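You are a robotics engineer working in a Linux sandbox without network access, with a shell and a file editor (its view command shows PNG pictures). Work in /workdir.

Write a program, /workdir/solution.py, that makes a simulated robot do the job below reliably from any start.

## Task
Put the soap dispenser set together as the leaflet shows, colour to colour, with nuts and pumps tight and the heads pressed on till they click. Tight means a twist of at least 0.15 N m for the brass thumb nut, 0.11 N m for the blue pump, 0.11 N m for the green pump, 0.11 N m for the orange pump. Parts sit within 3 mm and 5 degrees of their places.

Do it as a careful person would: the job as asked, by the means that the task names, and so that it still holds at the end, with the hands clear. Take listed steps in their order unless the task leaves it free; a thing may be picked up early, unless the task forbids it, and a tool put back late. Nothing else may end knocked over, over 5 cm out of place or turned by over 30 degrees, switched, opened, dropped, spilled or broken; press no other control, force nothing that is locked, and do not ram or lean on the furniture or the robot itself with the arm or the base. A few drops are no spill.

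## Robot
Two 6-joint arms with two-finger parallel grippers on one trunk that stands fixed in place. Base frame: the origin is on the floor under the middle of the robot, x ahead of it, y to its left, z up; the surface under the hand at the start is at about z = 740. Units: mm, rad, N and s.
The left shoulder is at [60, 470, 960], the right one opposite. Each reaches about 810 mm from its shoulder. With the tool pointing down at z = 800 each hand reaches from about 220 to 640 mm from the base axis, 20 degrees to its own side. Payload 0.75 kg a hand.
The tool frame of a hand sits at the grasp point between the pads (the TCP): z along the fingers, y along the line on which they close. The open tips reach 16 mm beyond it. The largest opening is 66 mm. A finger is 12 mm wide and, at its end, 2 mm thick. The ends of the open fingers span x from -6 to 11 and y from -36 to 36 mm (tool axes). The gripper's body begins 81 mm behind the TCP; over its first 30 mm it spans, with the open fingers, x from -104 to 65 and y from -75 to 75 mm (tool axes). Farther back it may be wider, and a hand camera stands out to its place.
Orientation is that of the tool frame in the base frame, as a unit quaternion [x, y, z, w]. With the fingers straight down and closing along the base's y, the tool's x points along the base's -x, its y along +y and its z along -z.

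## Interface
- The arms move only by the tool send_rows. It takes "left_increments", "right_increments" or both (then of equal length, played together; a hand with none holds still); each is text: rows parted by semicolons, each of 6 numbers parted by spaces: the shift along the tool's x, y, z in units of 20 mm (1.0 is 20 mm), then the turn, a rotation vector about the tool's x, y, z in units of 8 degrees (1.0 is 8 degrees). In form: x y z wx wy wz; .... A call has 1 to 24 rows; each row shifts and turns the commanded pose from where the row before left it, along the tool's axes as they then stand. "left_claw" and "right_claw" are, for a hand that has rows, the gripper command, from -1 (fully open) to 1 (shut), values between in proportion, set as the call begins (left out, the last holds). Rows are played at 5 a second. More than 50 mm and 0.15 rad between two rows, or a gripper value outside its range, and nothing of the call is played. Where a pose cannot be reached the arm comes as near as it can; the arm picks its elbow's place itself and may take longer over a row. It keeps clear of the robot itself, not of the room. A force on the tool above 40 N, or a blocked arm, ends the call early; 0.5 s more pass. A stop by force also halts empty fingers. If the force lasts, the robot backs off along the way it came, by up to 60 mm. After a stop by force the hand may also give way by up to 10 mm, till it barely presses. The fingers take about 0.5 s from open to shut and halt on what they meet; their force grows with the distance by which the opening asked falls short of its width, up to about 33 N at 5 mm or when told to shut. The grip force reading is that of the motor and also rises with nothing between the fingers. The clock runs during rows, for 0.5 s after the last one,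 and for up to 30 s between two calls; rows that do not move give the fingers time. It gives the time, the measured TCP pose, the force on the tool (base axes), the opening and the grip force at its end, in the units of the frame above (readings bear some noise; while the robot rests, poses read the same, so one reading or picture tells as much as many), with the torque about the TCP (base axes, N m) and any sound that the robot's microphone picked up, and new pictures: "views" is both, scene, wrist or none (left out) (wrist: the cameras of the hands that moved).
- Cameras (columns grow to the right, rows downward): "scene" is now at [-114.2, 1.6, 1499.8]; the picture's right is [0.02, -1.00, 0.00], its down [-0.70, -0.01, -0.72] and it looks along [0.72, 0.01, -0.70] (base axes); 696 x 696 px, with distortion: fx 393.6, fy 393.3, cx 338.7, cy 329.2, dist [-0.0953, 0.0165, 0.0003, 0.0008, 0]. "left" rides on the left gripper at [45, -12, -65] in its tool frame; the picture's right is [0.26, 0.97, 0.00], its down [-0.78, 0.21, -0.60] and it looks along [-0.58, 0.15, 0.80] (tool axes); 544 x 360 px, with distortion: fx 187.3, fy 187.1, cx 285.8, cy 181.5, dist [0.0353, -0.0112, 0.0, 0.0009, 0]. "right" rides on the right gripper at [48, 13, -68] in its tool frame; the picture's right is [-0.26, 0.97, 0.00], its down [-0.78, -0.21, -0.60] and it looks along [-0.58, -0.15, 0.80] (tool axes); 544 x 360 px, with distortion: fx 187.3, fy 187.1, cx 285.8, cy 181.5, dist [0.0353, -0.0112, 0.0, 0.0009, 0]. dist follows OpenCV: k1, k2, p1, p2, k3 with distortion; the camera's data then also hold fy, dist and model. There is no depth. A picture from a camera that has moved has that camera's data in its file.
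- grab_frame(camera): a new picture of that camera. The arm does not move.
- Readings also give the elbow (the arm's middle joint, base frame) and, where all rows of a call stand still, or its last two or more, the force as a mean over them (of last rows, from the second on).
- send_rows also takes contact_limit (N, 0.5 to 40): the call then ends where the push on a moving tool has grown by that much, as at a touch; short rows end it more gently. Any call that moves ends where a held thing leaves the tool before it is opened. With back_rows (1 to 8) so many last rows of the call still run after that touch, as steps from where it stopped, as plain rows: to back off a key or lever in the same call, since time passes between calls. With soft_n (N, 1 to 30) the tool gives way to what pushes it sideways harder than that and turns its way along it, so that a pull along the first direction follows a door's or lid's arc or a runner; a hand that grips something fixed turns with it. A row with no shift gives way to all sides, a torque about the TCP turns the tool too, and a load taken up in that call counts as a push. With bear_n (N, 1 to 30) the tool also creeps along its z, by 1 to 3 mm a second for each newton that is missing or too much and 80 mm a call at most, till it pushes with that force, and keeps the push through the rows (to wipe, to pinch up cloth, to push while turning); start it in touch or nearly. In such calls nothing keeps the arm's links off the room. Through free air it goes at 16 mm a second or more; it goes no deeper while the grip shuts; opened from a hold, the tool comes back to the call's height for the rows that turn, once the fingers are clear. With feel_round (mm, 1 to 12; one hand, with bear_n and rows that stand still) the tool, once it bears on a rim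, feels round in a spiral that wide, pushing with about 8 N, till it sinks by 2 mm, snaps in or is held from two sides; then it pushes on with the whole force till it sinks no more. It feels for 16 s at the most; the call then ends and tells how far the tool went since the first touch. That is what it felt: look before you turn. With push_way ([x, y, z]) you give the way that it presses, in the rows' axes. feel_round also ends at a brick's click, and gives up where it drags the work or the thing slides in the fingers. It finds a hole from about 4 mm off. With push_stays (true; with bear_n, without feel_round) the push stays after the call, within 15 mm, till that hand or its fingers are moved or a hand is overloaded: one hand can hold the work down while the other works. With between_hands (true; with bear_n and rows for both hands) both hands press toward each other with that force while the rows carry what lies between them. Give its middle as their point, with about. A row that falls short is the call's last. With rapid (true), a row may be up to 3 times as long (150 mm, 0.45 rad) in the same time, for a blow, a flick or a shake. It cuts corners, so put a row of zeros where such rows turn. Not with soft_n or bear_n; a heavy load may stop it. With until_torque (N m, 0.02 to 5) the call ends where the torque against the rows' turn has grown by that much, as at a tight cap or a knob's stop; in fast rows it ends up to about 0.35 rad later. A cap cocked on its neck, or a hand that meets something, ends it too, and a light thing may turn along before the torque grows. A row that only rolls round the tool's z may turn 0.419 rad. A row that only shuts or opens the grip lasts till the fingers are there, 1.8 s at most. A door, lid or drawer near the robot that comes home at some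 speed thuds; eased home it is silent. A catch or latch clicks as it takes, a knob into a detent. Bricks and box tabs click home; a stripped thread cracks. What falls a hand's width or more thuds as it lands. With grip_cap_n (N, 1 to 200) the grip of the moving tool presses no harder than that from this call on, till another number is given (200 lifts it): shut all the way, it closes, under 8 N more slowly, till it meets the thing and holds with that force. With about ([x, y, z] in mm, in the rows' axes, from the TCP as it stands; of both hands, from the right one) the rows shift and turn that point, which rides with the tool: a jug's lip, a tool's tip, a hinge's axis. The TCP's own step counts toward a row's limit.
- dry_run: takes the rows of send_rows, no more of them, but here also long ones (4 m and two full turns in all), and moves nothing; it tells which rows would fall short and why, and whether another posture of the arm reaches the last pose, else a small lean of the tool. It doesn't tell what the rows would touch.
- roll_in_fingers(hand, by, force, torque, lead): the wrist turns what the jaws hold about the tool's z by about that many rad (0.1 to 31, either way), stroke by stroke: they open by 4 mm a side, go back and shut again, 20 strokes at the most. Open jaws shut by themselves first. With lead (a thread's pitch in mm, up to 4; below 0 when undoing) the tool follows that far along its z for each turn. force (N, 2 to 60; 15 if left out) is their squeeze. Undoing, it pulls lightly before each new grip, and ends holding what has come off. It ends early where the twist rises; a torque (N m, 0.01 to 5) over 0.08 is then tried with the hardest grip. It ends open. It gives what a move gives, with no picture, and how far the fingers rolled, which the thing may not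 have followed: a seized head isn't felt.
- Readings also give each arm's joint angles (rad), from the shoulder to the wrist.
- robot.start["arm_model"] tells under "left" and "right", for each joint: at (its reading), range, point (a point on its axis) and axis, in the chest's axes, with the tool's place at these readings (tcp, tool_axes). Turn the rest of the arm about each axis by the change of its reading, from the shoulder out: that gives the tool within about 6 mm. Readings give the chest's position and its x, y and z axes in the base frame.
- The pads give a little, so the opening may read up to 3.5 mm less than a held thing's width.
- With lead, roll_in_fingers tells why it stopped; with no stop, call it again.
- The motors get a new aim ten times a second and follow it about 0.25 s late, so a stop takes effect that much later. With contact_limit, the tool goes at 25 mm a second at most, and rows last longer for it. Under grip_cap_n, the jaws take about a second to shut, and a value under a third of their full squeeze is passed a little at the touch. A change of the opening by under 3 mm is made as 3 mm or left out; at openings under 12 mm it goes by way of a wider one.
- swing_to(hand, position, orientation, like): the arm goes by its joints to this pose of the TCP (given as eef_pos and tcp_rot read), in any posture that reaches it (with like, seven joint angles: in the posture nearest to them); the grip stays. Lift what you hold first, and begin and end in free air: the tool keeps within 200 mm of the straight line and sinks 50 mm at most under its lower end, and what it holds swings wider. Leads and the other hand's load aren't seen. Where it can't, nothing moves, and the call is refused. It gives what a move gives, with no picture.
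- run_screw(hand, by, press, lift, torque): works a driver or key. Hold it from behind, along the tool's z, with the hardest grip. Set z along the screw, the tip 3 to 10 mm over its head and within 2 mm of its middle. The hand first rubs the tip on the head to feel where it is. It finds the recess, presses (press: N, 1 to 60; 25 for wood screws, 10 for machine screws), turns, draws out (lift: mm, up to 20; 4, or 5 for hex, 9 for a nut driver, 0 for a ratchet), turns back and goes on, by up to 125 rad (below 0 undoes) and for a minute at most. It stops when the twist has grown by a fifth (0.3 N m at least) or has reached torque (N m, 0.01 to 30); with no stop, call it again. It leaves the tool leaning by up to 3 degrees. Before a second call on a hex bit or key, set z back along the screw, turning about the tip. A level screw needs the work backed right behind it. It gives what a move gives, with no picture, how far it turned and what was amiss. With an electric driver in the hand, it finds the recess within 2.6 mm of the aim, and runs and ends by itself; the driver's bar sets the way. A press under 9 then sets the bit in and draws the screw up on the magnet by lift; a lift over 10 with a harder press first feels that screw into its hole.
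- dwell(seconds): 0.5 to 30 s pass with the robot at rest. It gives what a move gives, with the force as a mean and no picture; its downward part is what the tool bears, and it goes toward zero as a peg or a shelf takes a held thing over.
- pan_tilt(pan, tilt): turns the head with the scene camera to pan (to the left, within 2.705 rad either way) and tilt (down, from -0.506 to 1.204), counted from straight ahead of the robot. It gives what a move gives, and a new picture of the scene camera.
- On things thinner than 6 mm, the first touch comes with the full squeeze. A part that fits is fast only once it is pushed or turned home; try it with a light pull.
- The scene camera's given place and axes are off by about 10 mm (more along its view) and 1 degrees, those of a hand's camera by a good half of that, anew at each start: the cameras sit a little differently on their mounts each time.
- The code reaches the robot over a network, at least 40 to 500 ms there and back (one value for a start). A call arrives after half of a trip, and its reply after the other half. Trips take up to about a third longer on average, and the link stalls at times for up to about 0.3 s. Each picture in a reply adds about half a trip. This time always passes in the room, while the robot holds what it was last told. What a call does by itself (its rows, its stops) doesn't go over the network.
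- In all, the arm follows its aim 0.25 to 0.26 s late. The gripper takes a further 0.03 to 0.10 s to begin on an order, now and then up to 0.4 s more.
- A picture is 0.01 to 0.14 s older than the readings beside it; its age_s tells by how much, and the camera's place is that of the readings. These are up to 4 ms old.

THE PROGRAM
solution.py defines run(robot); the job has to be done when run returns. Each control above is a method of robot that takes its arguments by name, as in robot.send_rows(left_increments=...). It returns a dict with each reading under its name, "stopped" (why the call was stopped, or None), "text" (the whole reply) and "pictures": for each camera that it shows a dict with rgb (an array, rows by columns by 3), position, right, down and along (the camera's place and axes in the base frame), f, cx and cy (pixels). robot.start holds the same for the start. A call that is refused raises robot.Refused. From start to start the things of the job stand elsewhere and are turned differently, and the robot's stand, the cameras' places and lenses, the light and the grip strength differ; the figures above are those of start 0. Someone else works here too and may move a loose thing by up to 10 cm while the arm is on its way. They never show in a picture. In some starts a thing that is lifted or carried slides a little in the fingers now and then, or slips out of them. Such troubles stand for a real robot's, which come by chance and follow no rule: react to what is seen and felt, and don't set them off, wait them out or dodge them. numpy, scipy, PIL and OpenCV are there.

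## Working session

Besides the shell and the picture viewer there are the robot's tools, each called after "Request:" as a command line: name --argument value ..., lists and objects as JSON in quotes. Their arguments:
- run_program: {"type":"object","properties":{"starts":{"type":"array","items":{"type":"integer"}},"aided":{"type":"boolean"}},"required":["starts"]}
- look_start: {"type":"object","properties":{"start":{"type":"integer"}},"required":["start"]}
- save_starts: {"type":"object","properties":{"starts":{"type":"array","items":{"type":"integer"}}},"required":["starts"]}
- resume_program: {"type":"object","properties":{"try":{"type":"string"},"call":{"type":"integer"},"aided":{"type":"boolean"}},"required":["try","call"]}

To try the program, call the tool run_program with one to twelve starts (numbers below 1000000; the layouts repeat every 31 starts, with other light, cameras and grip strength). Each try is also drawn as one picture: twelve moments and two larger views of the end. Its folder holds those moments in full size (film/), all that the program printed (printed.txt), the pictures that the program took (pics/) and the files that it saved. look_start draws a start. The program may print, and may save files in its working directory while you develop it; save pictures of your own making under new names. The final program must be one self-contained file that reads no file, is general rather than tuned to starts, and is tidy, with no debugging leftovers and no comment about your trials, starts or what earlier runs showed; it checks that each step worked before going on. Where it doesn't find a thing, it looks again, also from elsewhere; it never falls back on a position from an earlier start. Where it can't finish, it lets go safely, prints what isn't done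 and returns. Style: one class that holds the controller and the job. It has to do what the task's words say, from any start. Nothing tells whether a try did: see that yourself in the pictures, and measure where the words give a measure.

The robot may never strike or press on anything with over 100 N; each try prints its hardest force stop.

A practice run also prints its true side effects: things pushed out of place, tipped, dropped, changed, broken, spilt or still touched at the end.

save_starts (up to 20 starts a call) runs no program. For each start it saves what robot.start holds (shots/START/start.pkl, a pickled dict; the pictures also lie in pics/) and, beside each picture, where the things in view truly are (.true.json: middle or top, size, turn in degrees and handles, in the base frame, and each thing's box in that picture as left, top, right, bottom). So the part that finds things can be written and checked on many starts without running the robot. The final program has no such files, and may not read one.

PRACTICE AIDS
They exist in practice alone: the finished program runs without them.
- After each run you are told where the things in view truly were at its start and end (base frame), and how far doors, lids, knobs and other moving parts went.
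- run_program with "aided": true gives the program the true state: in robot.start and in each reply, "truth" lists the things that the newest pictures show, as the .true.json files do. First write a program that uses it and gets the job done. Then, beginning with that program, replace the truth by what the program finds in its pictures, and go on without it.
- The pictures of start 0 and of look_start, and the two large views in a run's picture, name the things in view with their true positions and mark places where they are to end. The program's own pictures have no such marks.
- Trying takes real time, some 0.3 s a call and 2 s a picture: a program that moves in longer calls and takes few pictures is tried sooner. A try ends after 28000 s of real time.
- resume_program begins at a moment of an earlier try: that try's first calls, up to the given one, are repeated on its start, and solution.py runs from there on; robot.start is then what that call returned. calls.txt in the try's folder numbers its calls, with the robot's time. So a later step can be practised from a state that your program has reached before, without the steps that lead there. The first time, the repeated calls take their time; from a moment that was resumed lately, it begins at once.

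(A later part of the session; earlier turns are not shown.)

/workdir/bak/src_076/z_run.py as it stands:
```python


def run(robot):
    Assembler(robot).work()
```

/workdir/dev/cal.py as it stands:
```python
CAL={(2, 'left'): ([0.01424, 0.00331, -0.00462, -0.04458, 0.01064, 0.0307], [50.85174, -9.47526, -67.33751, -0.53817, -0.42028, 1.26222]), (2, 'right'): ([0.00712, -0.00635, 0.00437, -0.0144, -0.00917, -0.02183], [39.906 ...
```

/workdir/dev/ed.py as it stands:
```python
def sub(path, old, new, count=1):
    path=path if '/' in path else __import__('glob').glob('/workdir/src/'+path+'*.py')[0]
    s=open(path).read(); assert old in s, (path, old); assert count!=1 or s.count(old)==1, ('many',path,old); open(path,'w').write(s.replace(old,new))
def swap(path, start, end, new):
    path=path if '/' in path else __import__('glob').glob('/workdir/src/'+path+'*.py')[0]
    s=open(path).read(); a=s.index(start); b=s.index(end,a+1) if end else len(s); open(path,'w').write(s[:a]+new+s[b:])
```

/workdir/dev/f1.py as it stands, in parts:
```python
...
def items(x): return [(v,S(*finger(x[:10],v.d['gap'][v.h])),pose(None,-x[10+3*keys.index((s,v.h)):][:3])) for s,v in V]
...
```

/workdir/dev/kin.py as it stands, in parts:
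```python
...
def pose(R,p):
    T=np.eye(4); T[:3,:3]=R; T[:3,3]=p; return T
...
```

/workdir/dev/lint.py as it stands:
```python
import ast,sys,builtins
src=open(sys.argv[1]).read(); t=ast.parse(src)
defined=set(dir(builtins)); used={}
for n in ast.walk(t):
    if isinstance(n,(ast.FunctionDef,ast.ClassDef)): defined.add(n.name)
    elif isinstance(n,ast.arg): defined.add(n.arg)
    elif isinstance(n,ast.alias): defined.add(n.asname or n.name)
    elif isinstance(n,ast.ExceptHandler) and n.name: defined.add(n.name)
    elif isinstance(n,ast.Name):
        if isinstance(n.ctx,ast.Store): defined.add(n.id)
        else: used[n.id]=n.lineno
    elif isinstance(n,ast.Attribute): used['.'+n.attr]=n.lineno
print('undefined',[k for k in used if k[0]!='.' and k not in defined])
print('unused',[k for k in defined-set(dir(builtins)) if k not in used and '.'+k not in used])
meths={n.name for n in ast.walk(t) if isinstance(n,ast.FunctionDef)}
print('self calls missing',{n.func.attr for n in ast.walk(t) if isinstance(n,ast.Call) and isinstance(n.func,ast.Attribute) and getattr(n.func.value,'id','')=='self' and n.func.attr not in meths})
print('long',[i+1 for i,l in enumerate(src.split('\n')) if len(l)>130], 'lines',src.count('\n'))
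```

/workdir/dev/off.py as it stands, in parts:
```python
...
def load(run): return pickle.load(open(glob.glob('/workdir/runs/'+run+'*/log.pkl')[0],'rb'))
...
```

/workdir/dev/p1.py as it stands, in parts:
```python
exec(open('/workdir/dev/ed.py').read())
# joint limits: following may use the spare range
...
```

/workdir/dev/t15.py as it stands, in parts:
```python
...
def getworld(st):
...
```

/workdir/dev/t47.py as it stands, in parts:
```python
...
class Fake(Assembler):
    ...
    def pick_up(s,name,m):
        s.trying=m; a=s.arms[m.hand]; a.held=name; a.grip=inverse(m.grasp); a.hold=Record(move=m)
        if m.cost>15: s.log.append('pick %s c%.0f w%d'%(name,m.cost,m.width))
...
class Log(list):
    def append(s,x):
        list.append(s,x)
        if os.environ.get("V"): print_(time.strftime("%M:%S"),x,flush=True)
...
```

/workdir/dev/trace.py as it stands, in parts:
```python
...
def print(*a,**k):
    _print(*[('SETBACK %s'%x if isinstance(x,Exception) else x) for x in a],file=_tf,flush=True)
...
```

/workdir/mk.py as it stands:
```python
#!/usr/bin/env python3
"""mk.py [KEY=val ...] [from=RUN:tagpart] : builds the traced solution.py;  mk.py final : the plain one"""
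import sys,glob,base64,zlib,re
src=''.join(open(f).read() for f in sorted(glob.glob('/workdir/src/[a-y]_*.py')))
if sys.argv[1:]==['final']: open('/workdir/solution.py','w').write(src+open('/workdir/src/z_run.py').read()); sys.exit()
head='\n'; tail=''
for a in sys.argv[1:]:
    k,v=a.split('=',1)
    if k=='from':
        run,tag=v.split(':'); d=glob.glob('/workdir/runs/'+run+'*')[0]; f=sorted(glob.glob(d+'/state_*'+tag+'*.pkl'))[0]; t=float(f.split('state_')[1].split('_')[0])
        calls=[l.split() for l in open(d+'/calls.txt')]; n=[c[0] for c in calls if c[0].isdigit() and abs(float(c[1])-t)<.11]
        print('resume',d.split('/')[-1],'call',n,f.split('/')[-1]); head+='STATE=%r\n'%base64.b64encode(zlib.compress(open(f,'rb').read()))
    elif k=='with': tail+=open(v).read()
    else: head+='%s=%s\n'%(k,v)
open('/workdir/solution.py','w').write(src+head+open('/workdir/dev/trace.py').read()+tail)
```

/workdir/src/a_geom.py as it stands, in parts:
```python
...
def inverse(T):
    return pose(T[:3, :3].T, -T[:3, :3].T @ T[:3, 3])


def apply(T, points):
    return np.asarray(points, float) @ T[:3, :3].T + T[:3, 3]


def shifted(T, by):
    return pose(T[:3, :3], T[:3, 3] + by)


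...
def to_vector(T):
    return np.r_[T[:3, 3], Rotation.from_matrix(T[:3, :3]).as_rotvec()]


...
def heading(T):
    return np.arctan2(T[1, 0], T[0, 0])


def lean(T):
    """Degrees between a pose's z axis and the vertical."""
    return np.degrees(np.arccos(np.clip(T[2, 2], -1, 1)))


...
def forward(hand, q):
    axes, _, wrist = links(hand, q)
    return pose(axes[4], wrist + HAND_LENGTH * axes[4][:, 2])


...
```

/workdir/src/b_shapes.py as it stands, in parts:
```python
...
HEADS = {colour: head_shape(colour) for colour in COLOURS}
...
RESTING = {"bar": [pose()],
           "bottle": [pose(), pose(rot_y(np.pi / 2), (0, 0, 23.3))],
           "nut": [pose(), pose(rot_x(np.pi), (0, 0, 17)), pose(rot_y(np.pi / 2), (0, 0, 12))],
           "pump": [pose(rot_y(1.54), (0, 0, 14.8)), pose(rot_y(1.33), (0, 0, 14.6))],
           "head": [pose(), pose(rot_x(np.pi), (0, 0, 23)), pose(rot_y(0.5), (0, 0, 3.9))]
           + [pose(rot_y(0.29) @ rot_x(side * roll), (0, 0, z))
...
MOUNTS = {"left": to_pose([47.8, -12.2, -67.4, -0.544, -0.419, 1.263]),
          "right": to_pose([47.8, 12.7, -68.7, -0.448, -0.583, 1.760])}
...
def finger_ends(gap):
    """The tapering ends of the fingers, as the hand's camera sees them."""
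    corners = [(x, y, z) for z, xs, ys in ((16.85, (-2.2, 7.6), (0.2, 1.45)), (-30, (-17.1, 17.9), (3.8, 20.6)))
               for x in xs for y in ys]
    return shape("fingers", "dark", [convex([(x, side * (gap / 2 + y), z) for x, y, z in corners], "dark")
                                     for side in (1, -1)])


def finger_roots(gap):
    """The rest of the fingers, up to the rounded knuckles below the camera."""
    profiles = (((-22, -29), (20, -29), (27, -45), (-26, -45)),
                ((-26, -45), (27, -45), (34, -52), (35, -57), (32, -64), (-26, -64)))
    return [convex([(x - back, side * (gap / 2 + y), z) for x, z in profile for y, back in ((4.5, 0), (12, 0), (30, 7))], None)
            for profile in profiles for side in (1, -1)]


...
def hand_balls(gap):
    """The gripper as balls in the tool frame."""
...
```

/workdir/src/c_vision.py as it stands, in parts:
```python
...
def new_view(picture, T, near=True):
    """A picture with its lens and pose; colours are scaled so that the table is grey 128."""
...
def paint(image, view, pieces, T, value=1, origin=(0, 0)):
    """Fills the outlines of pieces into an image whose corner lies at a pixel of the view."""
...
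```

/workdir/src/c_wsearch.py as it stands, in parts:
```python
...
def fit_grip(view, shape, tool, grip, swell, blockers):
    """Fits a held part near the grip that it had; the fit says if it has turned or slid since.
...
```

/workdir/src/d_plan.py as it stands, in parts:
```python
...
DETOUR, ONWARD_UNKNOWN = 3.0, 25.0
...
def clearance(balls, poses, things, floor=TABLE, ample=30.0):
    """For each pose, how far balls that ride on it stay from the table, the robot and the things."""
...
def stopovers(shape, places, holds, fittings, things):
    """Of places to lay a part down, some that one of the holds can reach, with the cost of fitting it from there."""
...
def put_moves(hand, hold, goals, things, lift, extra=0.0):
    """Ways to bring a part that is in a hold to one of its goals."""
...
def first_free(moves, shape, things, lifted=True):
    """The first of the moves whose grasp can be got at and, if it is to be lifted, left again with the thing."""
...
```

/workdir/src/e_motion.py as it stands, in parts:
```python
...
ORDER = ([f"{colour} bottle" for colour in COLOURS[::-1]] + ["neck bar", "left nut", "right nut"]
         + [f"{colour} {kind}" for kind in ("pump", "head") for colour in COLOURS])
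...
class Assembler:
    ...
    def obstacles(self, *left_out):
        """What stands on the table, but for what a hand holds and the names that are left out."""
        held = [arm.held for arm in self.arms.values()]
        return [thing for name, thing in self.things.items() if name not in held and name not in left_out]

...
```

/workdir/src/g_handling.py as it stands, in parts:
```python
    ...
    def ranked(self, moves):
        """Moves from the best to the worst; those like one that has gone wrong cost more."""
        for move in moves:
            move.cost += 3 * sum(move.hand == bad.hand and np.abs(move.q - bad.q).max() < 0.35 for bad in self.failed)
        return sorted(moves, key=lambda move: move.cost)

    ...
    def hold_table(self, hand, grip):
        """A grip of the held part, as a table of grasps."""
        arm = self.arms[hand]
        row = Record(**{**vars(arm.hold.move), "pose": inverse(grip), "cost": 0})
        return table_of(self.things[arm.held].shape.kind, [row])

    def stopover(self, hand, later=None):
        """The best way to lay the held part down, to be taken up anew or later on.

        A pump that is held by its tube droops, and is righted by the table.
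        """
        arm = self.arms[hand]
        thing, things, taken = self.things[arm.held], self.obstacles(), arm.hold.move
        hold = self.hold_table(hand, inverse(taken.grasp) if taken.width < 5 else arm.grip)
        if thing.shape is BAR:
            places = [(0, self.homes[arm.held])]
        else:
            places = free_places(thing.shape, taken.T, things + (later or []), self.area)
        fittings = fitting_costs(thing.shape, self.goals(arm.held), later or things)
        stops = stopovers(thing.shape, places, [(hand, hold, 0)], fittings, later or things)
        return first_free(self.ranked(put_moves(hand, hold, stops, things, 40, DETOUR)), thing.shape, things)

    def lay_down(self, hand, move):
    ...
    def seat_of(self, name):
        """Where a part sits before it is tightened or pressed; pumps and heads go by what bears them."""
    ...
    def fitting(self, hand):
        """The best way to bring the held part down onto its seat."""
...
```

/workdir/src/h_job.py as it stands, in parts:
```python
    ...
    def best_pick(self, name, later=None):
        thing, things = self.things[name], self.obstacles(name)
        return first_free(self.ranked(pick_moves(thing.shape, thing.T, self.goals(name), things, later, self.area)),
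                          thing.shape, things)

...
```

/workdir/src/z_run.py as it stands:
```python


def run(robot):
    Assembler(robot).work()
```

```bash
cd /workdir && export OMP_NUM_THREADS=1 OPENBLAS_NUM_THREADS=1 && cat dev/off.py | head -40; cat > dev/t60.py <<'E'
exec(open('/workdir/dev/t47.py').read().split('print_=print')[0])
import json
class Log(list): pass
x=Fake(getworld(25),np.random.default_rng(int(sys.argv[1])))
x.things={k:v for k,v in getworld(25).items()}
print({k:(v.T[:3,3].round(),round(np.degrees(heading(v.T)))) for k,v in x.things.items() if k in('leaflet','stand','blue head')})
x.things['stand'].T=shifted(x.things['stand'].T,[4,-7,0])
for n in ORDER[:9]: x.things[n].T=x.seat_of(n); x.fitted.append(n)
t=time.time(); m=x.best_pick('blue head'); print(time.time()-t)
tool=forward(m.hand,m.q); print(m.hand,m.cost,m.width,m.opening,m.fits,180-lean(tool),m.q.round(2),tool.round(2),clearance(hand_balls(m.opening),tool[None],[]),clearance(hand_balls(m.opening),tool[None],x.obstacles('blue head')))
print('cam',(tool@MOUNTS['right']).round(2))
x.pick_up('blue head',m); print(x.fitting(m.hand), (x.stopover(m.hand) or Record(cost=None)).cost)
d='/workdir/runs/076_start335/pics/'
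for f in ('1148','1150','1152'):
    j=json.load(open(d+f+'_right.json')); j['rgb']=cv2.imread(d+f+'_right.png')[...,::-1]
    C=pose(np.array([j['right'],j['down'],j['along']]).T,j['position'])
    v=new_view(j,MOUNTS['right']); paint(v.hidden,v,finger_ends(24).pieces+finger_roots(24),np.eye(4)); v.hidden=cv2.dilate(v.hidden,np.ones((7,7),np.uint8))
    v.T=tool@MOUNTS['right']
    fit=fit_grip(v,HEADS['blue'],tool,inverse(m.grasp),None,[]); print(f,fit.share,fit.slid,to_vector(inverse(m.T)@fit.T).round(2),lean(fit.T))
    x.arms[m.hand].grip=inverse(tool)@fit.T; print('  ',x.fitting(m.hand), (x.stopover(m.hand) or Record(cost=None)).cost)
E
python dev/t60.py 0
```

```text
import pickle,sys,glob,time,json
for f in sorted(glob.glob('/workdir/src/[a-y]_*.py')): pass
exec(''.join(open(f).read() for f in sorted(glob.glob('/workdir/src/[a-y]_*.py')))+open('/workdir/dev/cal.py').read()+open('/workdir/dev/lab.py').read())
np.set_printoptions(suppress=True,linewidth=190,precision=2)
def load(run): return pickle.load(open(glob.glob('/workdir/runs/'+run+'*/log.pkl')[0],'rb'))
def thaw(V):
    for v in V: v.rgb=v.rgb.astype('float32'); v.layers={}
    return V
def truth(start): return json.load(open(glob.glob('/workdir/shots/%d/pics/*scene.true.json'%start)[0]))['things']
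def image(v): return (255*(v.rgb[...,::-1].clip(0,255)/255)**.8).astype('uint8')
def overlay(v,items,scale=1.25,tag=''):
    im=cv2.resize(image(v),None,fx=scale,fy=scale,interpolation=cv2.INTER_CUBIC)
    for s,T in items:
        try: P,px,n,c=outline(v,s,T,spacing=3)
        except ValueError: continue
        for p in ((px+.5)*scale-.5).round().astype(int): cv2.circle(im,tuple(map(int,p)),0,(255,0,255),-1)
    cv2.putText(im,tag,(5,14),0,.5,(0,0,255)); return im
def draw(v,s,T,scale=3,pad=15,size=None,tag=''):
    P,px,n,c=outline(v,s,T,spacing=2); im=image(v)
    if not len(px): return np.zeros((10,10,3),'uint8')
    a=np.maximum(px.min(0)-pad,0).astype(int); b=(px.max(0)+pad).astype(int); im=im[a[1]:b[1],a[0]:b[0]]
    if size: scale=size/max(im.shape[:2])
    im=cv2.resize(im,None,fx=scale,fy=scale,interpolation=cv2.INTER_CUBIC)
    for p in ((px-a+.5)*scale-.5).round().astype(int): cv2.circle(im,tuple(map(int,p)),0,(255,0,255),-1)
    cv2.putText(im,tag,(3,12),0,.4,(0,0,255)); return im
def grid(ims,n,out='/workdir/v/m.png'):
    ims=list(ims); h=max(i.shape[0] for i in ims); w=max(i.shape[1] for i in ims)
    ims=[np.pad(i,((0,h-i.shape[0]),(0,w-i.shape[1]),(0,0))) for i in ims]; ims+=[ims[0]*0]*(-len(ims)%n)
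    cv2.imwrite(out,np.vstack([np.hstack(ims[i:i+n]) for i in range(0,len(ims),n)]))
{'stand': (array([523.,  47., 740.]), -1), 'leaflet': (array([666., 144., 739.]), 0), 'blue head': (array([664., -99., 740.]), -8)}
7.0193328857421875
right 13.559657037221816 26 40.0 False 41.446384596870445 [0.53 1.12 0.85 0.14 0.45 0.13] [[  -0.76   -0.36    0.54  660.56]
 [  -0.16    0.91    0.39 -102.99]
 [  -0.63    0.21   -0.75  767.36]
 [   0.      0.      0.      1.  ]] [5.89] [5.89]
cam [[  -0.15    0.34    0.93  582.59]
 [   0.92   -0.29    0.26 -125.51]
 [   0.36    0.89   -0.27  791.44]
 [   0.      0.      0.      1.  ]]
None 6.5192657841599075
1148 0.5533623205446729 True [-1.15 -1.2   8.29 -0.09 -0.12  0.04] 8.490582538376765
   None None
1150 0.7285277994852217 True [-3.56 -2.5   9.5  -0.11 -0.11  0.03] 8.79738826140488
   None None
1152 0.7404377149981122 True [-2.2  -1.84  8.9  -0.1  -0.11  0.04] 8.540467175488631
   None None
```

```bash
cd /workdir && python - <<'E'
import glob,json,numpy as np
d='runs/076_start335'
for f in sorted(glob.glob(d+'/pics/*.json'),key=lambda f:int(f.split('/')[-1].split('_')[0])):
    j=json.load(open(f)); n=int(f.split('/')[-1].split('_')[0])
    if 640<n<880: print(f.split('/')[-1][:-5],np.array(j['position']).round().astype(int),end='; ')
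E
```

```text
644_right [ 558 -455  909]; 646_right [ 561 -453  883]; 649_right [ 556 -437  840]; 651_right [ 557 -437  971]; 656_right [335   5 894]; 668_left [ 253   36 1010]; 670_left [ 293   37 1010]; 672_left [259 102 993]; 674_left [ 259  122 1028]; 676_left [364 201 978]; 682_right [ 293 -167 1011]; 684_right [ 258 -166 1012]; 686_right [ 355 -158 1014]; 688_right [ 393 -159 1014]; 690_right [ 193  -33 1009]; 696_left [382  70 887]; 698_left [380  71 858]; 701_left [370  65 813]; 703_left [371  65 866]; 706_left [ 472  128 1061]; 708_left [ 424  174 1071]; 712_left [ 470  127 1052]; 719_left [469 127 952]; 726_left [428 113 976]; 730_left [457  59 981]; 732_left [460  57 950]; 737_left [480  70 913]; 743_left [472  75 917]; 751_left [472  75 917]; 758_left [472  75 918]; 765_left [474  75 916]; 772_left [474  76 916]; 780_left [474  74 915]; 789_left [472  76 915]; 797_left [473  77 915]; 813_left [430  86 964]; 815_left [431  86 937]; 817_left [457  96 902]; 825_left [454  94 903]; 835_left [455  95 902]; 845_left [424  94 964]; 850_right [ 417 -303  879]; 852_right [ 418 -303  851]; 855_right [ 436 -309  811]; 858_right [ 398 -291  916]; 864_right [ 467   27 1071]; 867_right [ 422  -20 1081]; 870_right [ 468   23 1063]; 877_right [467  23 960]; 
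```

```bash
cd /workdir && python - <<'E'
import cv2,numpy as np
d='runs/076_start335/pics/'
fs=['726_left','737_left','751_left','772_left','797_left','817_left','835_left','845_left']
ims=[cv2.putText(cv2.imread(d+f+'.png'),f,(5,20),0,.6,(0,255,255),2) for f in fs]
cv2.imwrite('v/m.png',np.vstack([np.hstack(ims[i:i+2]) for i in range(0,len(ims),2)]))
E
awk '$2>1440 && $2<1760' runs/076_start335/calls.txt | awk '{printf "%s %.1f %s; ", $1, $2-p, substr($4,1,2); p=$2}'
```

```text
691 1441.7 se; 692 5.5 se; 693 1.6 se; 694 5.3 se; 695 1.0 se; 696 1.6 se; 697 1.0 se; 698 2.0 se; 699 7.4 se; 700 2.1 se; 701 5.2 se; 702 1.1 se; 703 1.4 se; 704 1.1 se; 705 2.2 se; 706 6.6 se; 707 1.4 se; 708 5.3 se; 709 1.0 se; 710 1.5 se; 711 1.0 se; 712 2.2 se; 713 8.7 se; 714 2.3 se; 715 5.2 se; 716 1.0 se; 717 1.5 se; 718 1.1 se; 719 1.0 se; 720 1.1 se; 721 2.1 se; 722 8.2 se; 723 1.6 se; 724 5.3 se; 725 1.0 se; 726 1.5 se; 727 1.0 se; 728 1.0 se; 729 2.1 se; 730 7.4 se; 731 1.4 se; 732 5.3 se; 733 1.0 se; 734 1.5 se; 735 1.1 se; 736 1.0 se; 737 1.1 se; 738 2.0 se; 739 6.6 se; 740 1.2 se; 741 5.2 se; 742 1.5 se; 743 1.0 sw; 744 1.9 se; 745 1.4 se; 746 1.5 se; 747 1.5 sw; 748 1.1 se; 749 2.1 se; 750 1.0 se; 751 2.9 se; 752 1.0 se; 753 1.5 se; 754 1.0 se; 755 2.2 se; 756 3.0 se; 757 1.8 se; 758 1.0 sw; 759 2.0 se; 760 1.1 se; 761 1.4 se; 762 1.1 se; 763 1.0 se; 764 1.1 se; 765 2.1 se; 766 3.3 se; 767 2.3 se; 768 1.1 sw; 769 1.2 se; 770 1.0 se; 771 1.6 se; 772 1.0 se; 773 1.0 se; 774 2.0 se; 775 2.0 se; 776 1.4 se; 777 1.0 sw; 778 1.9 se; 779 1.4 se; 780 1.1 se; 781 2.6 se; 782 1.7 sw; 783 1.5 sw; 784 2.0 sw; 785 1.0 se; 786 1.7 se; 787 1.0 se; 788 2.6 se; 789 1.4 se; 790 1.0 se; 791 1.5 se; 792 3.2 se; 793 1.0 se; 794 1.5 sw; 795 2.5 sw; 796 2.4 sw; 797 1.1 sw; 798 1.1 se; 799 2.8 se; 800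 1.0 se; 801 2.4 se; 802 1.9 se; 803 1.0 se; 804 2.2 se; 805 1.7 se; 806 1.8 se; 807 2.0 se; 808 1.8 se; 809 1.3 se; 810 1.0 se; 811 5.1 se; 812 4.3 se; 813 1.2 se; 814 1.2 se; 815 1.4 se; 816 1.9 se; 817 1.4 se; 818 1.0 se; 819 2.1 se; 820 1.9 sw; 821 1.9 sw; 822 1.6 sw; 823 1.6 sw; 824 1.2 se; 825 1.9 se; 826 1.1 se; 827 2.9 se; 828 1.1 se; 829 1.0 se; 830 1.0 se; 831 1.1 se; 832 1.5 se; 833 1.0 se; 834 1.1 se; 835 2.2 se; 836 3.6 se; 837 1.8 se; 838 3.3 se; 839 1.0 se; 840 1.6 se; 841 1.0 se; 842 2.0 se; 843 4.6 se; 844 2.3 se; 
```

View /workdir/v/m.png

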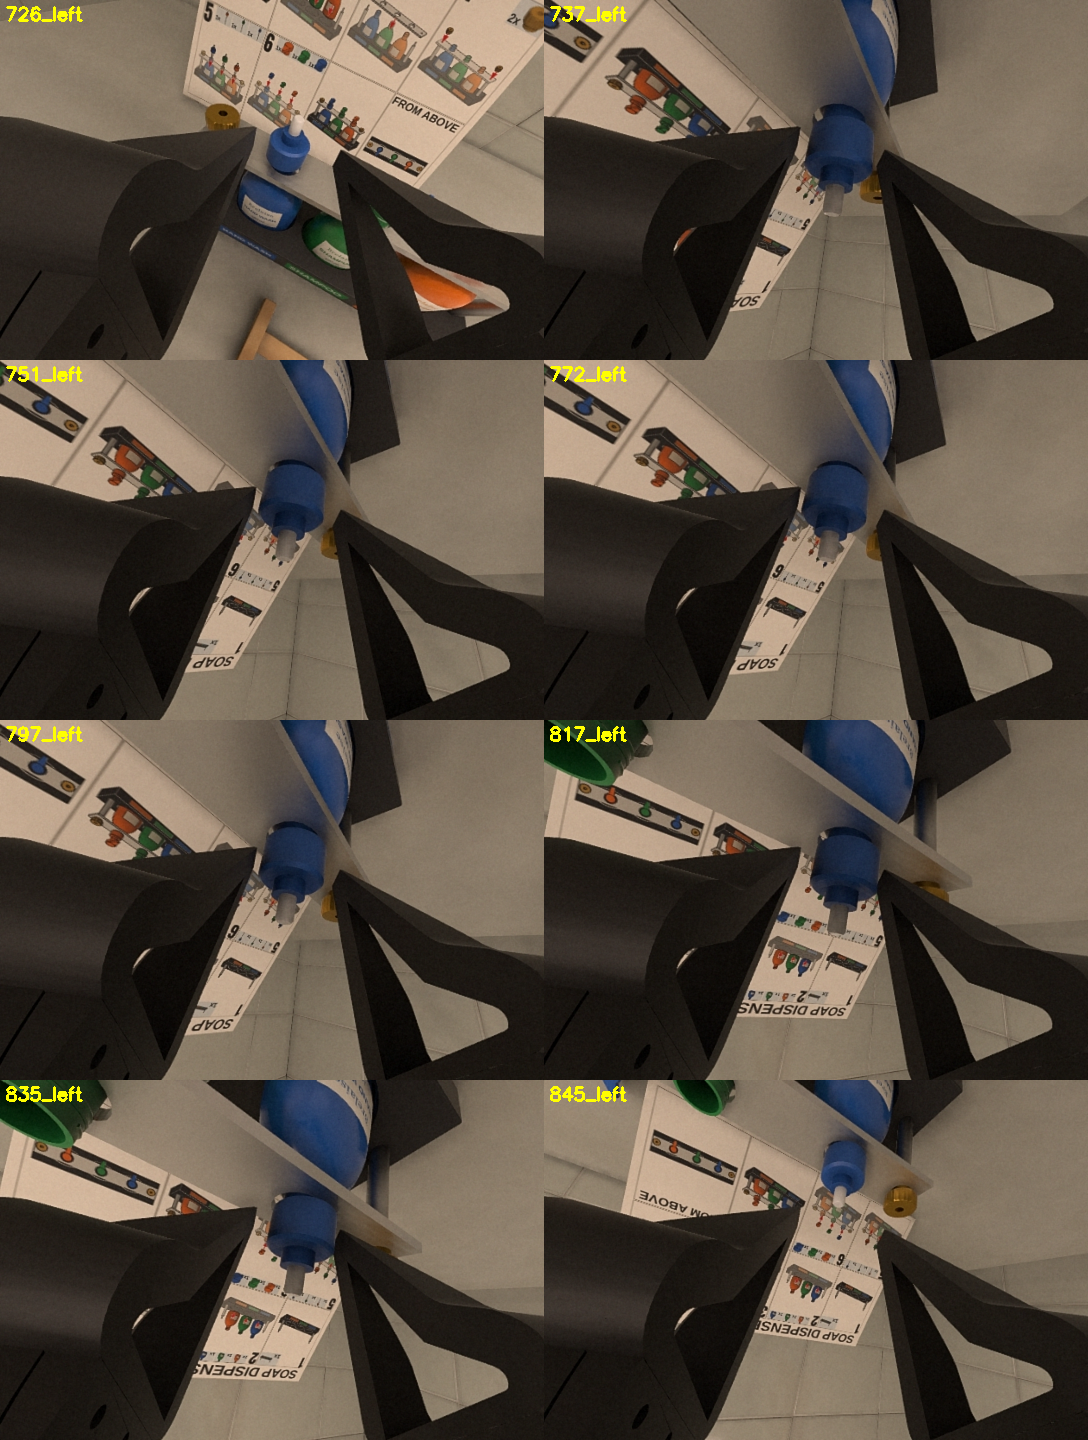

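```bash
cd /workdir && export OMP_NUM_THREADS=1 OPENBLAS_NUM_THREADS=1 && python - <<'E'
exec(open('dev/ed.py').read())
sub('g','''        A pump that is held by its tube droops, and is righted by the table.
        """
        arm = self.arms[hand]
        thing, things, taken = self.things[arm.held], self.obstacles(), arm.hold.move
        hold = self.hold_table(hand, inverse(taken.grasp) if taken.width < 5 else arm.grip)
''','''        The table rights a pump that droops from its tube, and a part that sits too badly to be set down squarely.
        """
        arm = self.arms[hand]
        thing, things, taken = self.things[arm.held], self.obstacles(), arm.hold.move
''')
sub('g','''        stops = stopovers(thing.shape, places, [(hand, hold, 0)], fittings, later or things)
        return first_free(self.ranked(put_moves(hand, hold, stops, things, 40, DETOUR)), thing.shape, things)
''','''        planned = inverse(taken.grasp)
        for grip, cost in [(planned, DETOUR)] if taken.width < 5 else [(arm.grip, DETOUR), (planned, 4 * DETOUR)]:
            hold = self.hold_table(hand, grip)
            stops = stopovers(thing.shape, places, [(hand, hold, 0)], fittings, later or things)
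            move = first_free(self.ranked(put_moves(hand, hold, stops, things, 40, cost)), thing.shape, things)
            if move:
                return move
        return None
''')
E
cat >> dev/t60.py <<'E'
s=x.stopover(m.hand); print(s.T.round(2))
for rest in (RESTING['head'][0],RESTING['head'][2]):
    t=pose(None,(450,-150,740))@rest@inverse(x.arms[m.hand].grip); b=hand_balls(40); z=apply(t,b[:,:3])[:,2]-b[:,3]-740; k=z.argmin(); print('lowest',z[k].round(1),b[k].round(), 'fingers',z[b[:,2]>-30].min().round(1),'body',z[b[:,2]<-60].min().round(1))
E
python dev/t60.py 0 | tail -14
```

```text
 [   0.      0.      0.      1.  ]]
None 6.5192657841599075
1148 0.5533623205446729 True [-1.15 -1.2   8.29 -0.09 -0.12  0.04] 8.490582538376765
   None 15.519265784159908
1150 0.7285277994852217 True [-3.56 -2.5   9.5  -0.11 -0.11  0.03] 8.79738826140488
   None 15.519265784159908
1152 0.7404377149981122 True [-2.2  -1.84  8.9  -0.1  -0.11  0.04] 8.540467175488631
   None 15.519265784159908
[[ -0.  -1.  -0. 330.]
 [  1.   0.  -0. -35.]
 [  0.  -0.   1. 740.]
 [  0.   0.   0.   1.]]
lowest -5.7 [  7. -22.  15.   1.] fingers -5.7 body 28.0
lowest -6.5 [  7. -22.  15.   1.] fingers -6.5 body 43.0
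```

```bash
cd /workdir && ./mk.py final && python dev/lint.py solution.py && python -c "import solution; print('ok')" && cp -r src bak/src_077
```

```text
undefined []
unused ['run', '__init__', '_']
self calls missing set()
long [] lines 2584
ok
```

Request:
run_program --starts '[366,339,340,341,342,343,344,345]' --aided false

```text
start 366: the program ran to its end; ended at 2395 s after 1224 calls; force stops 0; side effects: none; picture: runs/077_start366/film.png
truly, at the start (base frame, mm): neck bar middle [409.0, -35.0, 759.0], turned -92.0 degrees; blue dispenser bottle middle [391.0, 456.0, 800.0], turned 53.0 degrees; green dispenser bottle middle [566.0, 452.0, 800.0], turned -69.0 degrees; orange dispenser bottle middle [448.0, 297.0, 800.0], turned 153.0 degrees; brass thumb nut middle [542.0, 265.0, 748.0], turned 108.0 degrees; brass thumb nut middle [309.0, 346.0, 748.0], turned -31.0 degrees; blue pump middle [591.0, -465.0, 754.0], turned -122.0 degrees; blue pump head middle [671.0, -96.0, 751.0], turned 82.0 degrees; green pump middle [524.0, -377.0, 754.0], turned -27.0 degrees; green pump head middle [291.0, -149.0, 751.0], turned 156.0 degrees; orange pump middle [628.0, -205.0, 754.0], turned 45.0 degrees; orange pump head middle [475.0, -294.0, 751.0], turned -138.0 degrees; peg board middle [425.0, -346.0, 752.0], turned -71.0 degrees; dispenser stand middle [518.0, 50.0, 803.0], turned -90.0 degrees; bar rest middle [409.0, -35.0, 748.0], turned -92.0 degrees; pump holder middle [560.0, -310.0, 794.0], turned -71.0 degrees
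truly, at the end (base frame, mm): neck bar middle [514.0, 49.0, 850.0], turned -90.0 degrees; blue dispenser bottle middle [512.0, 135.0, 810.0], turned 89.0 degrees; green dispenser bottle middle [513.0, 50.0, 810.0], turned -91.0 degrees; orange dispenser bottle middle [513.0, -35.0, 810.0], turned 89.0 degrees; brass thumb nut middle [513.0, -93.0, 862.0], turned 163.0 degrees; brass thumb nut middle [512.0, 193.0, 862.0], turned -52.0 degrees; blue pump middle [512.0, 135.0, 826.0], turned -16.0 degrees; blue pump head middle [500.0, 135.0, 893.0], turned -90.0 degrees; green pump middle [513.0, 50.0, 826.0], turned 24.0 degrees; green pump head middle [502.0, 50.0, 893.0], turned -90.0 degrees; orange pump middle [513.0, -35.0, 826.0], turned -4.0 degrees; orange pump head middle [501.0, -35.0, 893.0], turned -91.0 degrees; peg board middle [425.0, -346.0, 752.0], turned -71.0 degrees
the orange pump isn't as it was
something is in the right hand's way
The set is put together.

start 339: the program ran to its end; ended at 2511 s after 1334 calls; force stops 0; side effects: none; picture: runs/077_start339/film.png
truly, at the start (base frame, mm): neck bar middle [286.0, 48.0, 759.0], turned -83.0 degrees; blue dispenser bottle middle [488.0, 226.0, 800.0], turned 37.0 degrees; green dispenser bottle middle [325.0, 275.0, 800.0], turned 78.0 degrees; orange dispenser bottle middle [377.0, 437.0, 800.0], turned 128.0 degrees; brass thumb nut middle [378.0, 64.0, 748.0], turned -110.0 degrees; brass thumb nut middle [539.0, 373.0, 748.0], turned 127.0 degrees; blue pump middle [458.0, -509.0, 754.0], turned 148.0 degrees; blue pump head middle [275.0, -301.0, 751.0], turned 12.0 degrees; green pump middle [571.0, 32.0, 754.0], turned -88.0 degrees; green pump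 head middle [385.0, -124.0, 751.0], turned -73.0 degrees; orange pump middle [577.0, -329.0, 754.0], turned 3.0 degrees; orange pump head middle [570.0, -114.0, 751.0], turned 133.0 degrees; bar rest middle [286.0, 48.0, 748.0], turned -83.0 degrees; peg board middle [348.0, -310.0, 752.0], turned -90.0 degrees; pump holder middle [454.0, -365.0, 794.0], turned -101.0 degrees; dispenser stand middle [468.0, 0.0, 803.0], turned -90.0 degrees
truly, at the end (base frame, mm): neck bar middle [467.0, -2.0, 850.0], turned -90.0 degrees; blue dispenser bottle middle [466.0, 85.0, 810.0], turned 92.0 degrees; green dispenser bottle middle [466.0, -1.0, 810.0], turned 89.0 degrees; orange dispenser bottle middle [466.0, -85.0, 810.0], turned -89.0 degrees; brass thumb nut middle [466.0, -143.0, 862.0], turned 132.0 degrees; brass thumb nut middle [465.0, 143.0, 862.0], turned 73.0 degrees; blue pump middle [466.0, 85.0, 826.0], turned 29.0 degrees; blue pump head middle [455.0, 85.0, 893.0], turned -90.0 degrees; green pump middle [466.0, -1.0, 826.0], turned 7.0 degrees; green pump head middle [454.0, -1.0, 893.0], turned -91.0 degrees; orange pump middle [466.0, -85.0, 826.0], turned -23.0 degrees; orange pump head middle [455.0, -85.0, 893.0], turned -90.0 degrees; pump holder middle [454.0, -365.0, 794.0], turned -101.0 degrees
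the right arm stopped: stopped in row 5 (right hand): the held thing left the tool; the commanded pose is now the measured one
The set is put together.

start 340: the program ran to its end; ended at 2284 s after 1162 calls; force stops 0; side effects: none; picture: runs/077_start340/film.png
truly, at the start (base frame, mm): neck bar middle [290.0, -33.0, 759.0], turned -99.0 degrees; blue dispenser bottle middle [576.0, 315.0, 800.0], turned 164.0 degrees; green dispenser bottle middle [285.0, 233.0, 800.0], turned 129.0 degrees; orange dispenser bottle middle [496.0, 463.0, 800.0], turned 160.0 degrees; brass thumb nut middle [367.0, 196.0, 748.0], turned 114.0 degrees; brass thumb nut middle [471.0, 256.0, 748.0], turned 77.0 degrees; blue pump middle [528.0, -469.0, 754.0], turned 137.0 degrees; blue pump head middle [430.0, -457.0, 751.0], turned -30.0 degrees; green pump middle [461.0, -400.0, 754.0], turned -88.0 degrees; green pump head middle [286.0, -351.0, 751.0], turned 58.0 degrees; orange pump middle [227.0, -209.0, 754.0], turned 88.0 degrees; orange pump head middle [552.0, -207.0, 751.0], turned -2.0 degrees; bar rest middle [290.0, -33.0, 748.0], turned -99.0 degrees; dispenser stand middle [468.0, -50.0, 803.0], turned -90.0 degrees; peg board middle [333.0, -338.0, 752.0], turned -102.0 degrees; pump holder middle [518.0, -395.0, 794.0], turned -102.0 degrees
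truly, at the end (base frame, mm): neck bar middle [465.0, -47.0, 850.0], turned -89.0 degrees; blue dispenser bottle middle [461.0, 37.0, 810.0], turned 92.0 degrees; green dispenser bottle middle [464.0, -49.0, 810.0], turned -87.0 degrees; orange dispenser bottle middle [465.0, -133.0, 810.0], turned 93.0 degrees; brass thumb nut middle [467.0, -192.0, 862.0], turned 155.0 degrees; brass thumb nut middle [460.0, 94.0, 862.0], turned -20.0 degrees; blue pump middle [461.0, 37.0, 826.0], turned 2.0 degrees; blue pump head middle [450.0, 37.0, 893.0], turned -88.0 degrees; green pump middle [464.0, -49.0, 826.0], turned -11.0 degrees; green pump head middle [452.0, -50.0, 893.0], turned -89.0 degrees; orange pump middle [465.0, -133.0, 826.0], turned 11.0 degrees; orange pump head middle [454.0, -134.0, 893.0], turned -88.0 degrees; pump holder middle [518.0, -395.0, 794.0], turned -102.0 degrees
the green pump isn't as it was
The set is put together.

start 341: the program ran to its end; ended at 1111 s after 611 calls; force stops 2, the hardest at 40 N; side effects: none; picture: runs/077_start341/film.png
truly, at the start (base frame, mm): neck bar middle [389.0, 44.0, 759.0], turned -93.0 degrees; blue dispenser bottle middle [538.0, 517.0, 800.0], turned 118.0 degrees; green dispenser bottle middle [376.0, 280.0, 800.0], turned -103.0 degrees; orange dispenser bottle middle [583.0, 302.0, 800.0], turned 9.0 degrees; brass thumb nut middle [737.0, 486.0, 748.0], turned -136.0 degrees; brass thumb nut middle [388.0, 458.0, 748.0], turned 48.0 degrees; blue pump middle [567.0, -433.0, 754.0], turned -52.0 degrees; blue pump head middle [356.0, -324.0, 751.0], turned -108.0 degrees; green pump middle [696.0, -386.0, 754.0], turned 108.0 degrees; green pump head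 middle [579.0, -231.0, 751.0], turned -28.0 degrees; orange pump middle [716.0, -273.0, 754.0], turned 82.0 degrees; orange pump head middle [485.0, 56.0, 751.0], turned 49.0 degrees; bar rest middle [389.0, 44.0, 748.0], turned -93.0 degrees; peg board middle [521.0, -257.0, 752.0], turned -102.0 degrees; dispenser stand middle [568.0, 50.0, 803.0], turned -90.0 degrees; pump holder middle [656.0, -296.0, 794.0], turned -102.0 degrees
truly, at the end (base frame, mm): neck bar middle [601.0, 58.0, 793.0], turned -91.0 degrees; blue dispenser bottle middle [568.0, 137.0, 810.0], turned 90.0 degrees; green dispenser bottle middle [567.0, 52.0, 810.0], turned -87.0 degrees; orange dispenser bottle middle [566.0, -33.0, 811.0], turned -90.0 degrees; brass thumb nut middle [737.0, 486.0, 748.0], turned -136.0 degrees; brass thumb nut middle [388.0, 458.0, 748.0], turned 48.0 degrees; blue pump middle [567.0, -433.0, 754.0], turned -52.0 degrees; blue pump head middle [356.0, -324.0, 751.0], turned -108.0 degrees; green pump middle [696.0, -386.0, 754.0], turned 108.0 degrees; green pump head middle [356.0, -136.0, 751.0], turned -134.0 degrees; orange pump middle [335.0, -196.0, 754.0], turned 163.0 degrees; orange pump head middle [454.0, 8.0, 751.0], turned 43.0 degrees
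the green bottle isn't held well enough
the stand isn't as it was
the neck bar isn't in the fingers
the orange head isn't as it was
the neck bar can't be got at
the neck bar can't be got at
the neck bar can't be got at
the neck bar can't be got at
the neck bar can't be got at
Not done: the neck bar can't be got at; not fitted: neck bar, left nut, right nut, blue pump, green pump, orange pump, blue head, green head, orange head

start 342: the program ran to its end; ended at 1342 s after 769 calls; force stops 0; side effects: none; picture: runs/077_start342/film.png
truly, at the start (base frame, mm): neck bar middle [312.0, 213.0, 759.0], turned -93.0 degrees; blue dispenser bottle middle [466.0, 618.0, 800.0], turned -50.0 degrees; green dispenser bottle middle [600.0, 184.0, 800.0], turned -137.0 degrees; orange dispenser bottle middle [297.0, 453.0, 800.0], turned 111.0 degrees; brass thumb nut middle [384.0, 433.0, 748.0], turned -123.0 degrees; brass thumb nut middle [461.0, 496.0, 748.0], turned -165.0 degrees; blue pump middle [363.0, 79.0, 754.0], turned 106.0 degrees; blue pump head middle [579.0, 6.0, 751.0], turned -129.0 degrees; green pump middle [551.0, -62.0, 754.0], turned -143.0 degrees; green pump head middle [373.0, -166.0, 751.0], turned -20.0 degrees; orange pump middle [430.0, -138.0, 754.0], turned 173.0 degrees; orange pump head middle [363.0, -350.0, 751.0], turned 133.0 degrees; peg board middle [331.0, -99.0, 752.0], turned -93.0 degrees; dispenser stand middle [468.0, 100.0, 803.0], turned -90.0 degrees; bar rest middle [312.0, 213.0, 748.0], turned -93.0 degrees; pump holder middle [504.0, -235.0, 794.0], turned -92.0 degrees
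truly, at the end (base frame, mm): 
the left arm stopped: stopped (left hand): the held thing left the tool; the commanded pose is now the measured one
the blue bottle isn't as it was
the blue bottle isn't as it was
the blue pump isn't as it was
the blue head has slipped in the fingers
the neck bar can't be got at
the neck bar can't be got at
the neck bar can't be got at
Not done: the neck bar can't be got at; not fitted: neck bar, left nut, right nut, blue pump, green pump, orange pump, blue head, green head, orange head

start 343: the program ran to its end; ended at 2150 s after 1174 calls; force stops 0; side effects: none; picture: runs/077_start343/film.png
truly, at the start (base frame, mm): neck bar middle [313.0, 50.0, 759.0], turned -90.0 degrees; blue dispenser bottle middle [396.0, 351.0, 800.0], turned 3.0 degrees; green dispenser bottle middle [271.0, 261.0, 800.0], turned -144.0 degrees; orange dispenser bottle middle [270.0, 388.0, 800.0], turned 152.0 degrees; brass thumb nut middle [453.0, 451.0, 748.0], turned -121.0 degrees; brass thumb nut middle [612.0, 96.0, 748.0], turned 17.0 degrees; blue pump middle [545.0, -73.0, 754.0], turned -104.0 degrees; blue pump head middle [264.0, -304.0, 751.0], turned -155.0 degrees; green pump middle [229.0, -151.0, 746.0], turned 72.0 degrees; green pump head middle [408.0, -237.0, 751.0], turned 3.0 degrees; orange pump middle [378.0, -113.0, 755.0], turned -130.0 degrees; orange pump head middle [386.0, 111.0, 751.0], turned -102.0 degrees; bar rest middle [313.0, 50.0, 748.0], turned -90.0 degrees; dispenser stand middle [468.0, 50.0, 803.0], turned -90.0 degrees; peg board middle [348.0, -260.0, 752.0], turned -90.0 degrees; pump holder middle [488.0, -270.0, 794.0], turned -90.0 degrees
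truly, at the end (base frame, mm): neck bar middle [466.0, 51.0, 850.0], turned -91.0 degrees; blue dispenser bottle middle [467.0, 134.0, 810.0], turned -92.0 degrees; green dispenser bottle middle [468.0, 50.0, 810.0], turned -90.0 degrees; orange dispenser bottle middle [467.0, -34.0, 810.0], turned -89.0 degrees; brass thumb nut middle [468.0, 193.0, 862.0], turned -174.0 degrees; brass thumb nut middle [465.0, -93.0, 862.0], turned -21.0 degrees; blue pump middle [467.0, 134.0, 826.0], turned -11.0 degrees; blue pump head middle [456.0, 134.0, 893.0], turned -90.0 degrees; green pump middle [468.0, 50.0, 826.0], turned -50.0 degrees; green pump head middle [456.0, 50.0, 893.0], turned -90.0 degrees; orange pump middle [467.0, -34.0, 826.0], turned 11.0 degrees; orange pump head middle [455.0, -34.0, 893.0], turned -90.0 degrees
the green pump isn't as it was
the green bottle isn't as it was
there is no room to take the green head that way
The set is put together.

start 344: the program ran to its end; ended at 2345 s after 1249 calls; force stops 0; side effects: none; picture: runs/077_start344/film.png
truly, at the start (base frame, mm): neck bar middle [359.0, -2.0, 759.0], turned -85.0 degrees; blue dispenser bottle middle [385.0, 362.0, 800.0], turned 165.0 degrees; green dispenser bottle middle [291.0, 230.0, 800.0], turned -59.0 degrees; orange dispenser bottle middle [440.0, 453.0, 800.0], turned 100.0 degrees; brass thumb nut middle [561.0, 63.0, 748.0], turned -33.0 degrees; brass thumb nut middle [682.0, 298.0, 748.0], turned -1.0 degrees; blue pump middle [466.0, -445.0, 754.0], turned 159.0 degrees; blue pump head middle [312.0, -312.0, 751.0], turned 105.0 degrees; green pump middle [244.0, -137.0, 754.0], turned -105.0 degrees; green pump head middle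 [581.0, -299.0, 751.0], turned 99.0 degrees; orange pump middle [448.0, -371.0, 758.0], turned 114.0 degrees; orange pump head middle [358.0, -211.0, 751.0], turned 98.0 degrees; bar rest middle [359.0, -2.0, 748.0], turned -85.0 degrees; dispenser stand middle [468.0, 0.0, 803.0], turned -90.0 degrees; peg board middle [347.0, -324.0, 752.0], turned -88.0 degrees; pump holder middle [489.0, -335.0, 794.0], turned -86.0 degrees
truly, at the end (base frame, mm): neck bar middle [468.0, -1.0, 850.0], turned -90.0 degrees; blue dispenser bottle middle [467.0, 86.0, 810.0], turned 92.0 degrees; green dispenser bottle middle [466.0, 1.0, 810.0], turned -89.0 degrees; orange dispenser bottle middle [467.0, -85.0, 810.0], turned -92.0 degrees; brass thumb nut middle [466.0, -143.0, 862.0], turned -147.0 degrees; brass thumb nut middle [467.0, 143.0, 862.0], turned 99.0 degrees; blue pump middle [467.0, 86.0, 826.0], turned 20.0 degrees; blue pump head middle [455.0, 86.0, 893.0], turned -90.0 degrees; green pump middle [466.0, 1.0, 826.0], turned 3.0 degrees; green pump head middle [455.0, 1.0, 893.0], turned -90.0 degrees; orange pump middle [467.0, -85.0, 826.0], turned -37.0 degrees; orange pump head middle [455.0, -85.0, 893.0], turned -91.0 degrees; pump holder middle [489.0, -335.0, 794.0], turned -86.0 degrees
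the blue bottle isn't held well enough
The set is put together.

start 345: the program ran to its end; ended at 2281 s after 1402 calls; force stops 0; side effects: none; picture: runs/077_start345/film.png
truly, at the start (base frame, mm): neck bar middle [345.0, 144.0, 759.0], turned -99.0 degrees; blue dispenser bottle middle [494.0, 442.0, 800.0], turned -137.0 degrees; green dispenser bottle middle [705.0, 491.0, 800.0], turned -24.0 degrees; orange dispenser bottle middle [356.0, 366.0, 800.0], turned -91.0 degrees; brass thumb nut middle [339.0, 460.0, 748.0], turned 77.0 degrees; brass thumb nut middle [478.0, 342.0, 748.0], turned 67.0 degrees; blue pump middle [703.0, -167.0, 754.0], turned 2.0 degrees; blue pump head middle [311.0, -130.0, 751.0], turned -20.0 degrees; green pump middle [668.0, -116.0, 753.0], turned -5.0 degrees; green pump head middle [313.0, -65.0, 751.0], turned 65.0 degrees; orange pump middle [441.0, 61.0, 754.0], turned 80.0 degrees; orange pump head middle [600.0, 20.0, 751.0], turned 48.0 degrees; peg board middle [398.0, -160.0, 752.0], turned -90.0 degrees; bar rest middle [345.0, 144.0, 748.0], turned -99.0 degrees; dispenser stand middle [518.0, 150.0, 803.0], turned -90.0 degrees; pump holder middle [589.0, -187.0, 794.0], turned -95.0 degrees
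truly, at the end (base frame, mm): neck bar middle [515.0, 150.0, 850.0], turned -91.0 degrees; blue dispenser bottle middle [517.0, 235.0, 810.0], turned -90.0 degrees; green dispenser bottle middle [517.0, 150.0, 810.0], turned -89.0 degrees; orange dispenser bottle middle [515.0, 64.0, 810.0], turned -92.0 degrees; brass thumb nut middle [518.0, 292.0, 862.0], turned 89.0 degrees; brass thumb nut middle [514.0, 6.0, 862.0], turned 99.0 degrees; blue pump middle [517.0, 235.0, 826.0], turned -3.0 degrees; blue pump head middle [506.0, 235.0, 893.0], turned -91.0 degrees; green pump middle [517.0, 150.0, 826.0], turned 10.0 degrees; green pump head middle [505.0, 150.0, 893.0], turned -90.0 degrees; orange pump middle [515.0, 64.0, 826.0], turned 60.0 degrees; orange pump head middle [504.0, 64.0, 893.0], turned -91.0 degrees
the right arm has no free way
the orange bottle isn't as it was
The set is put together.
```

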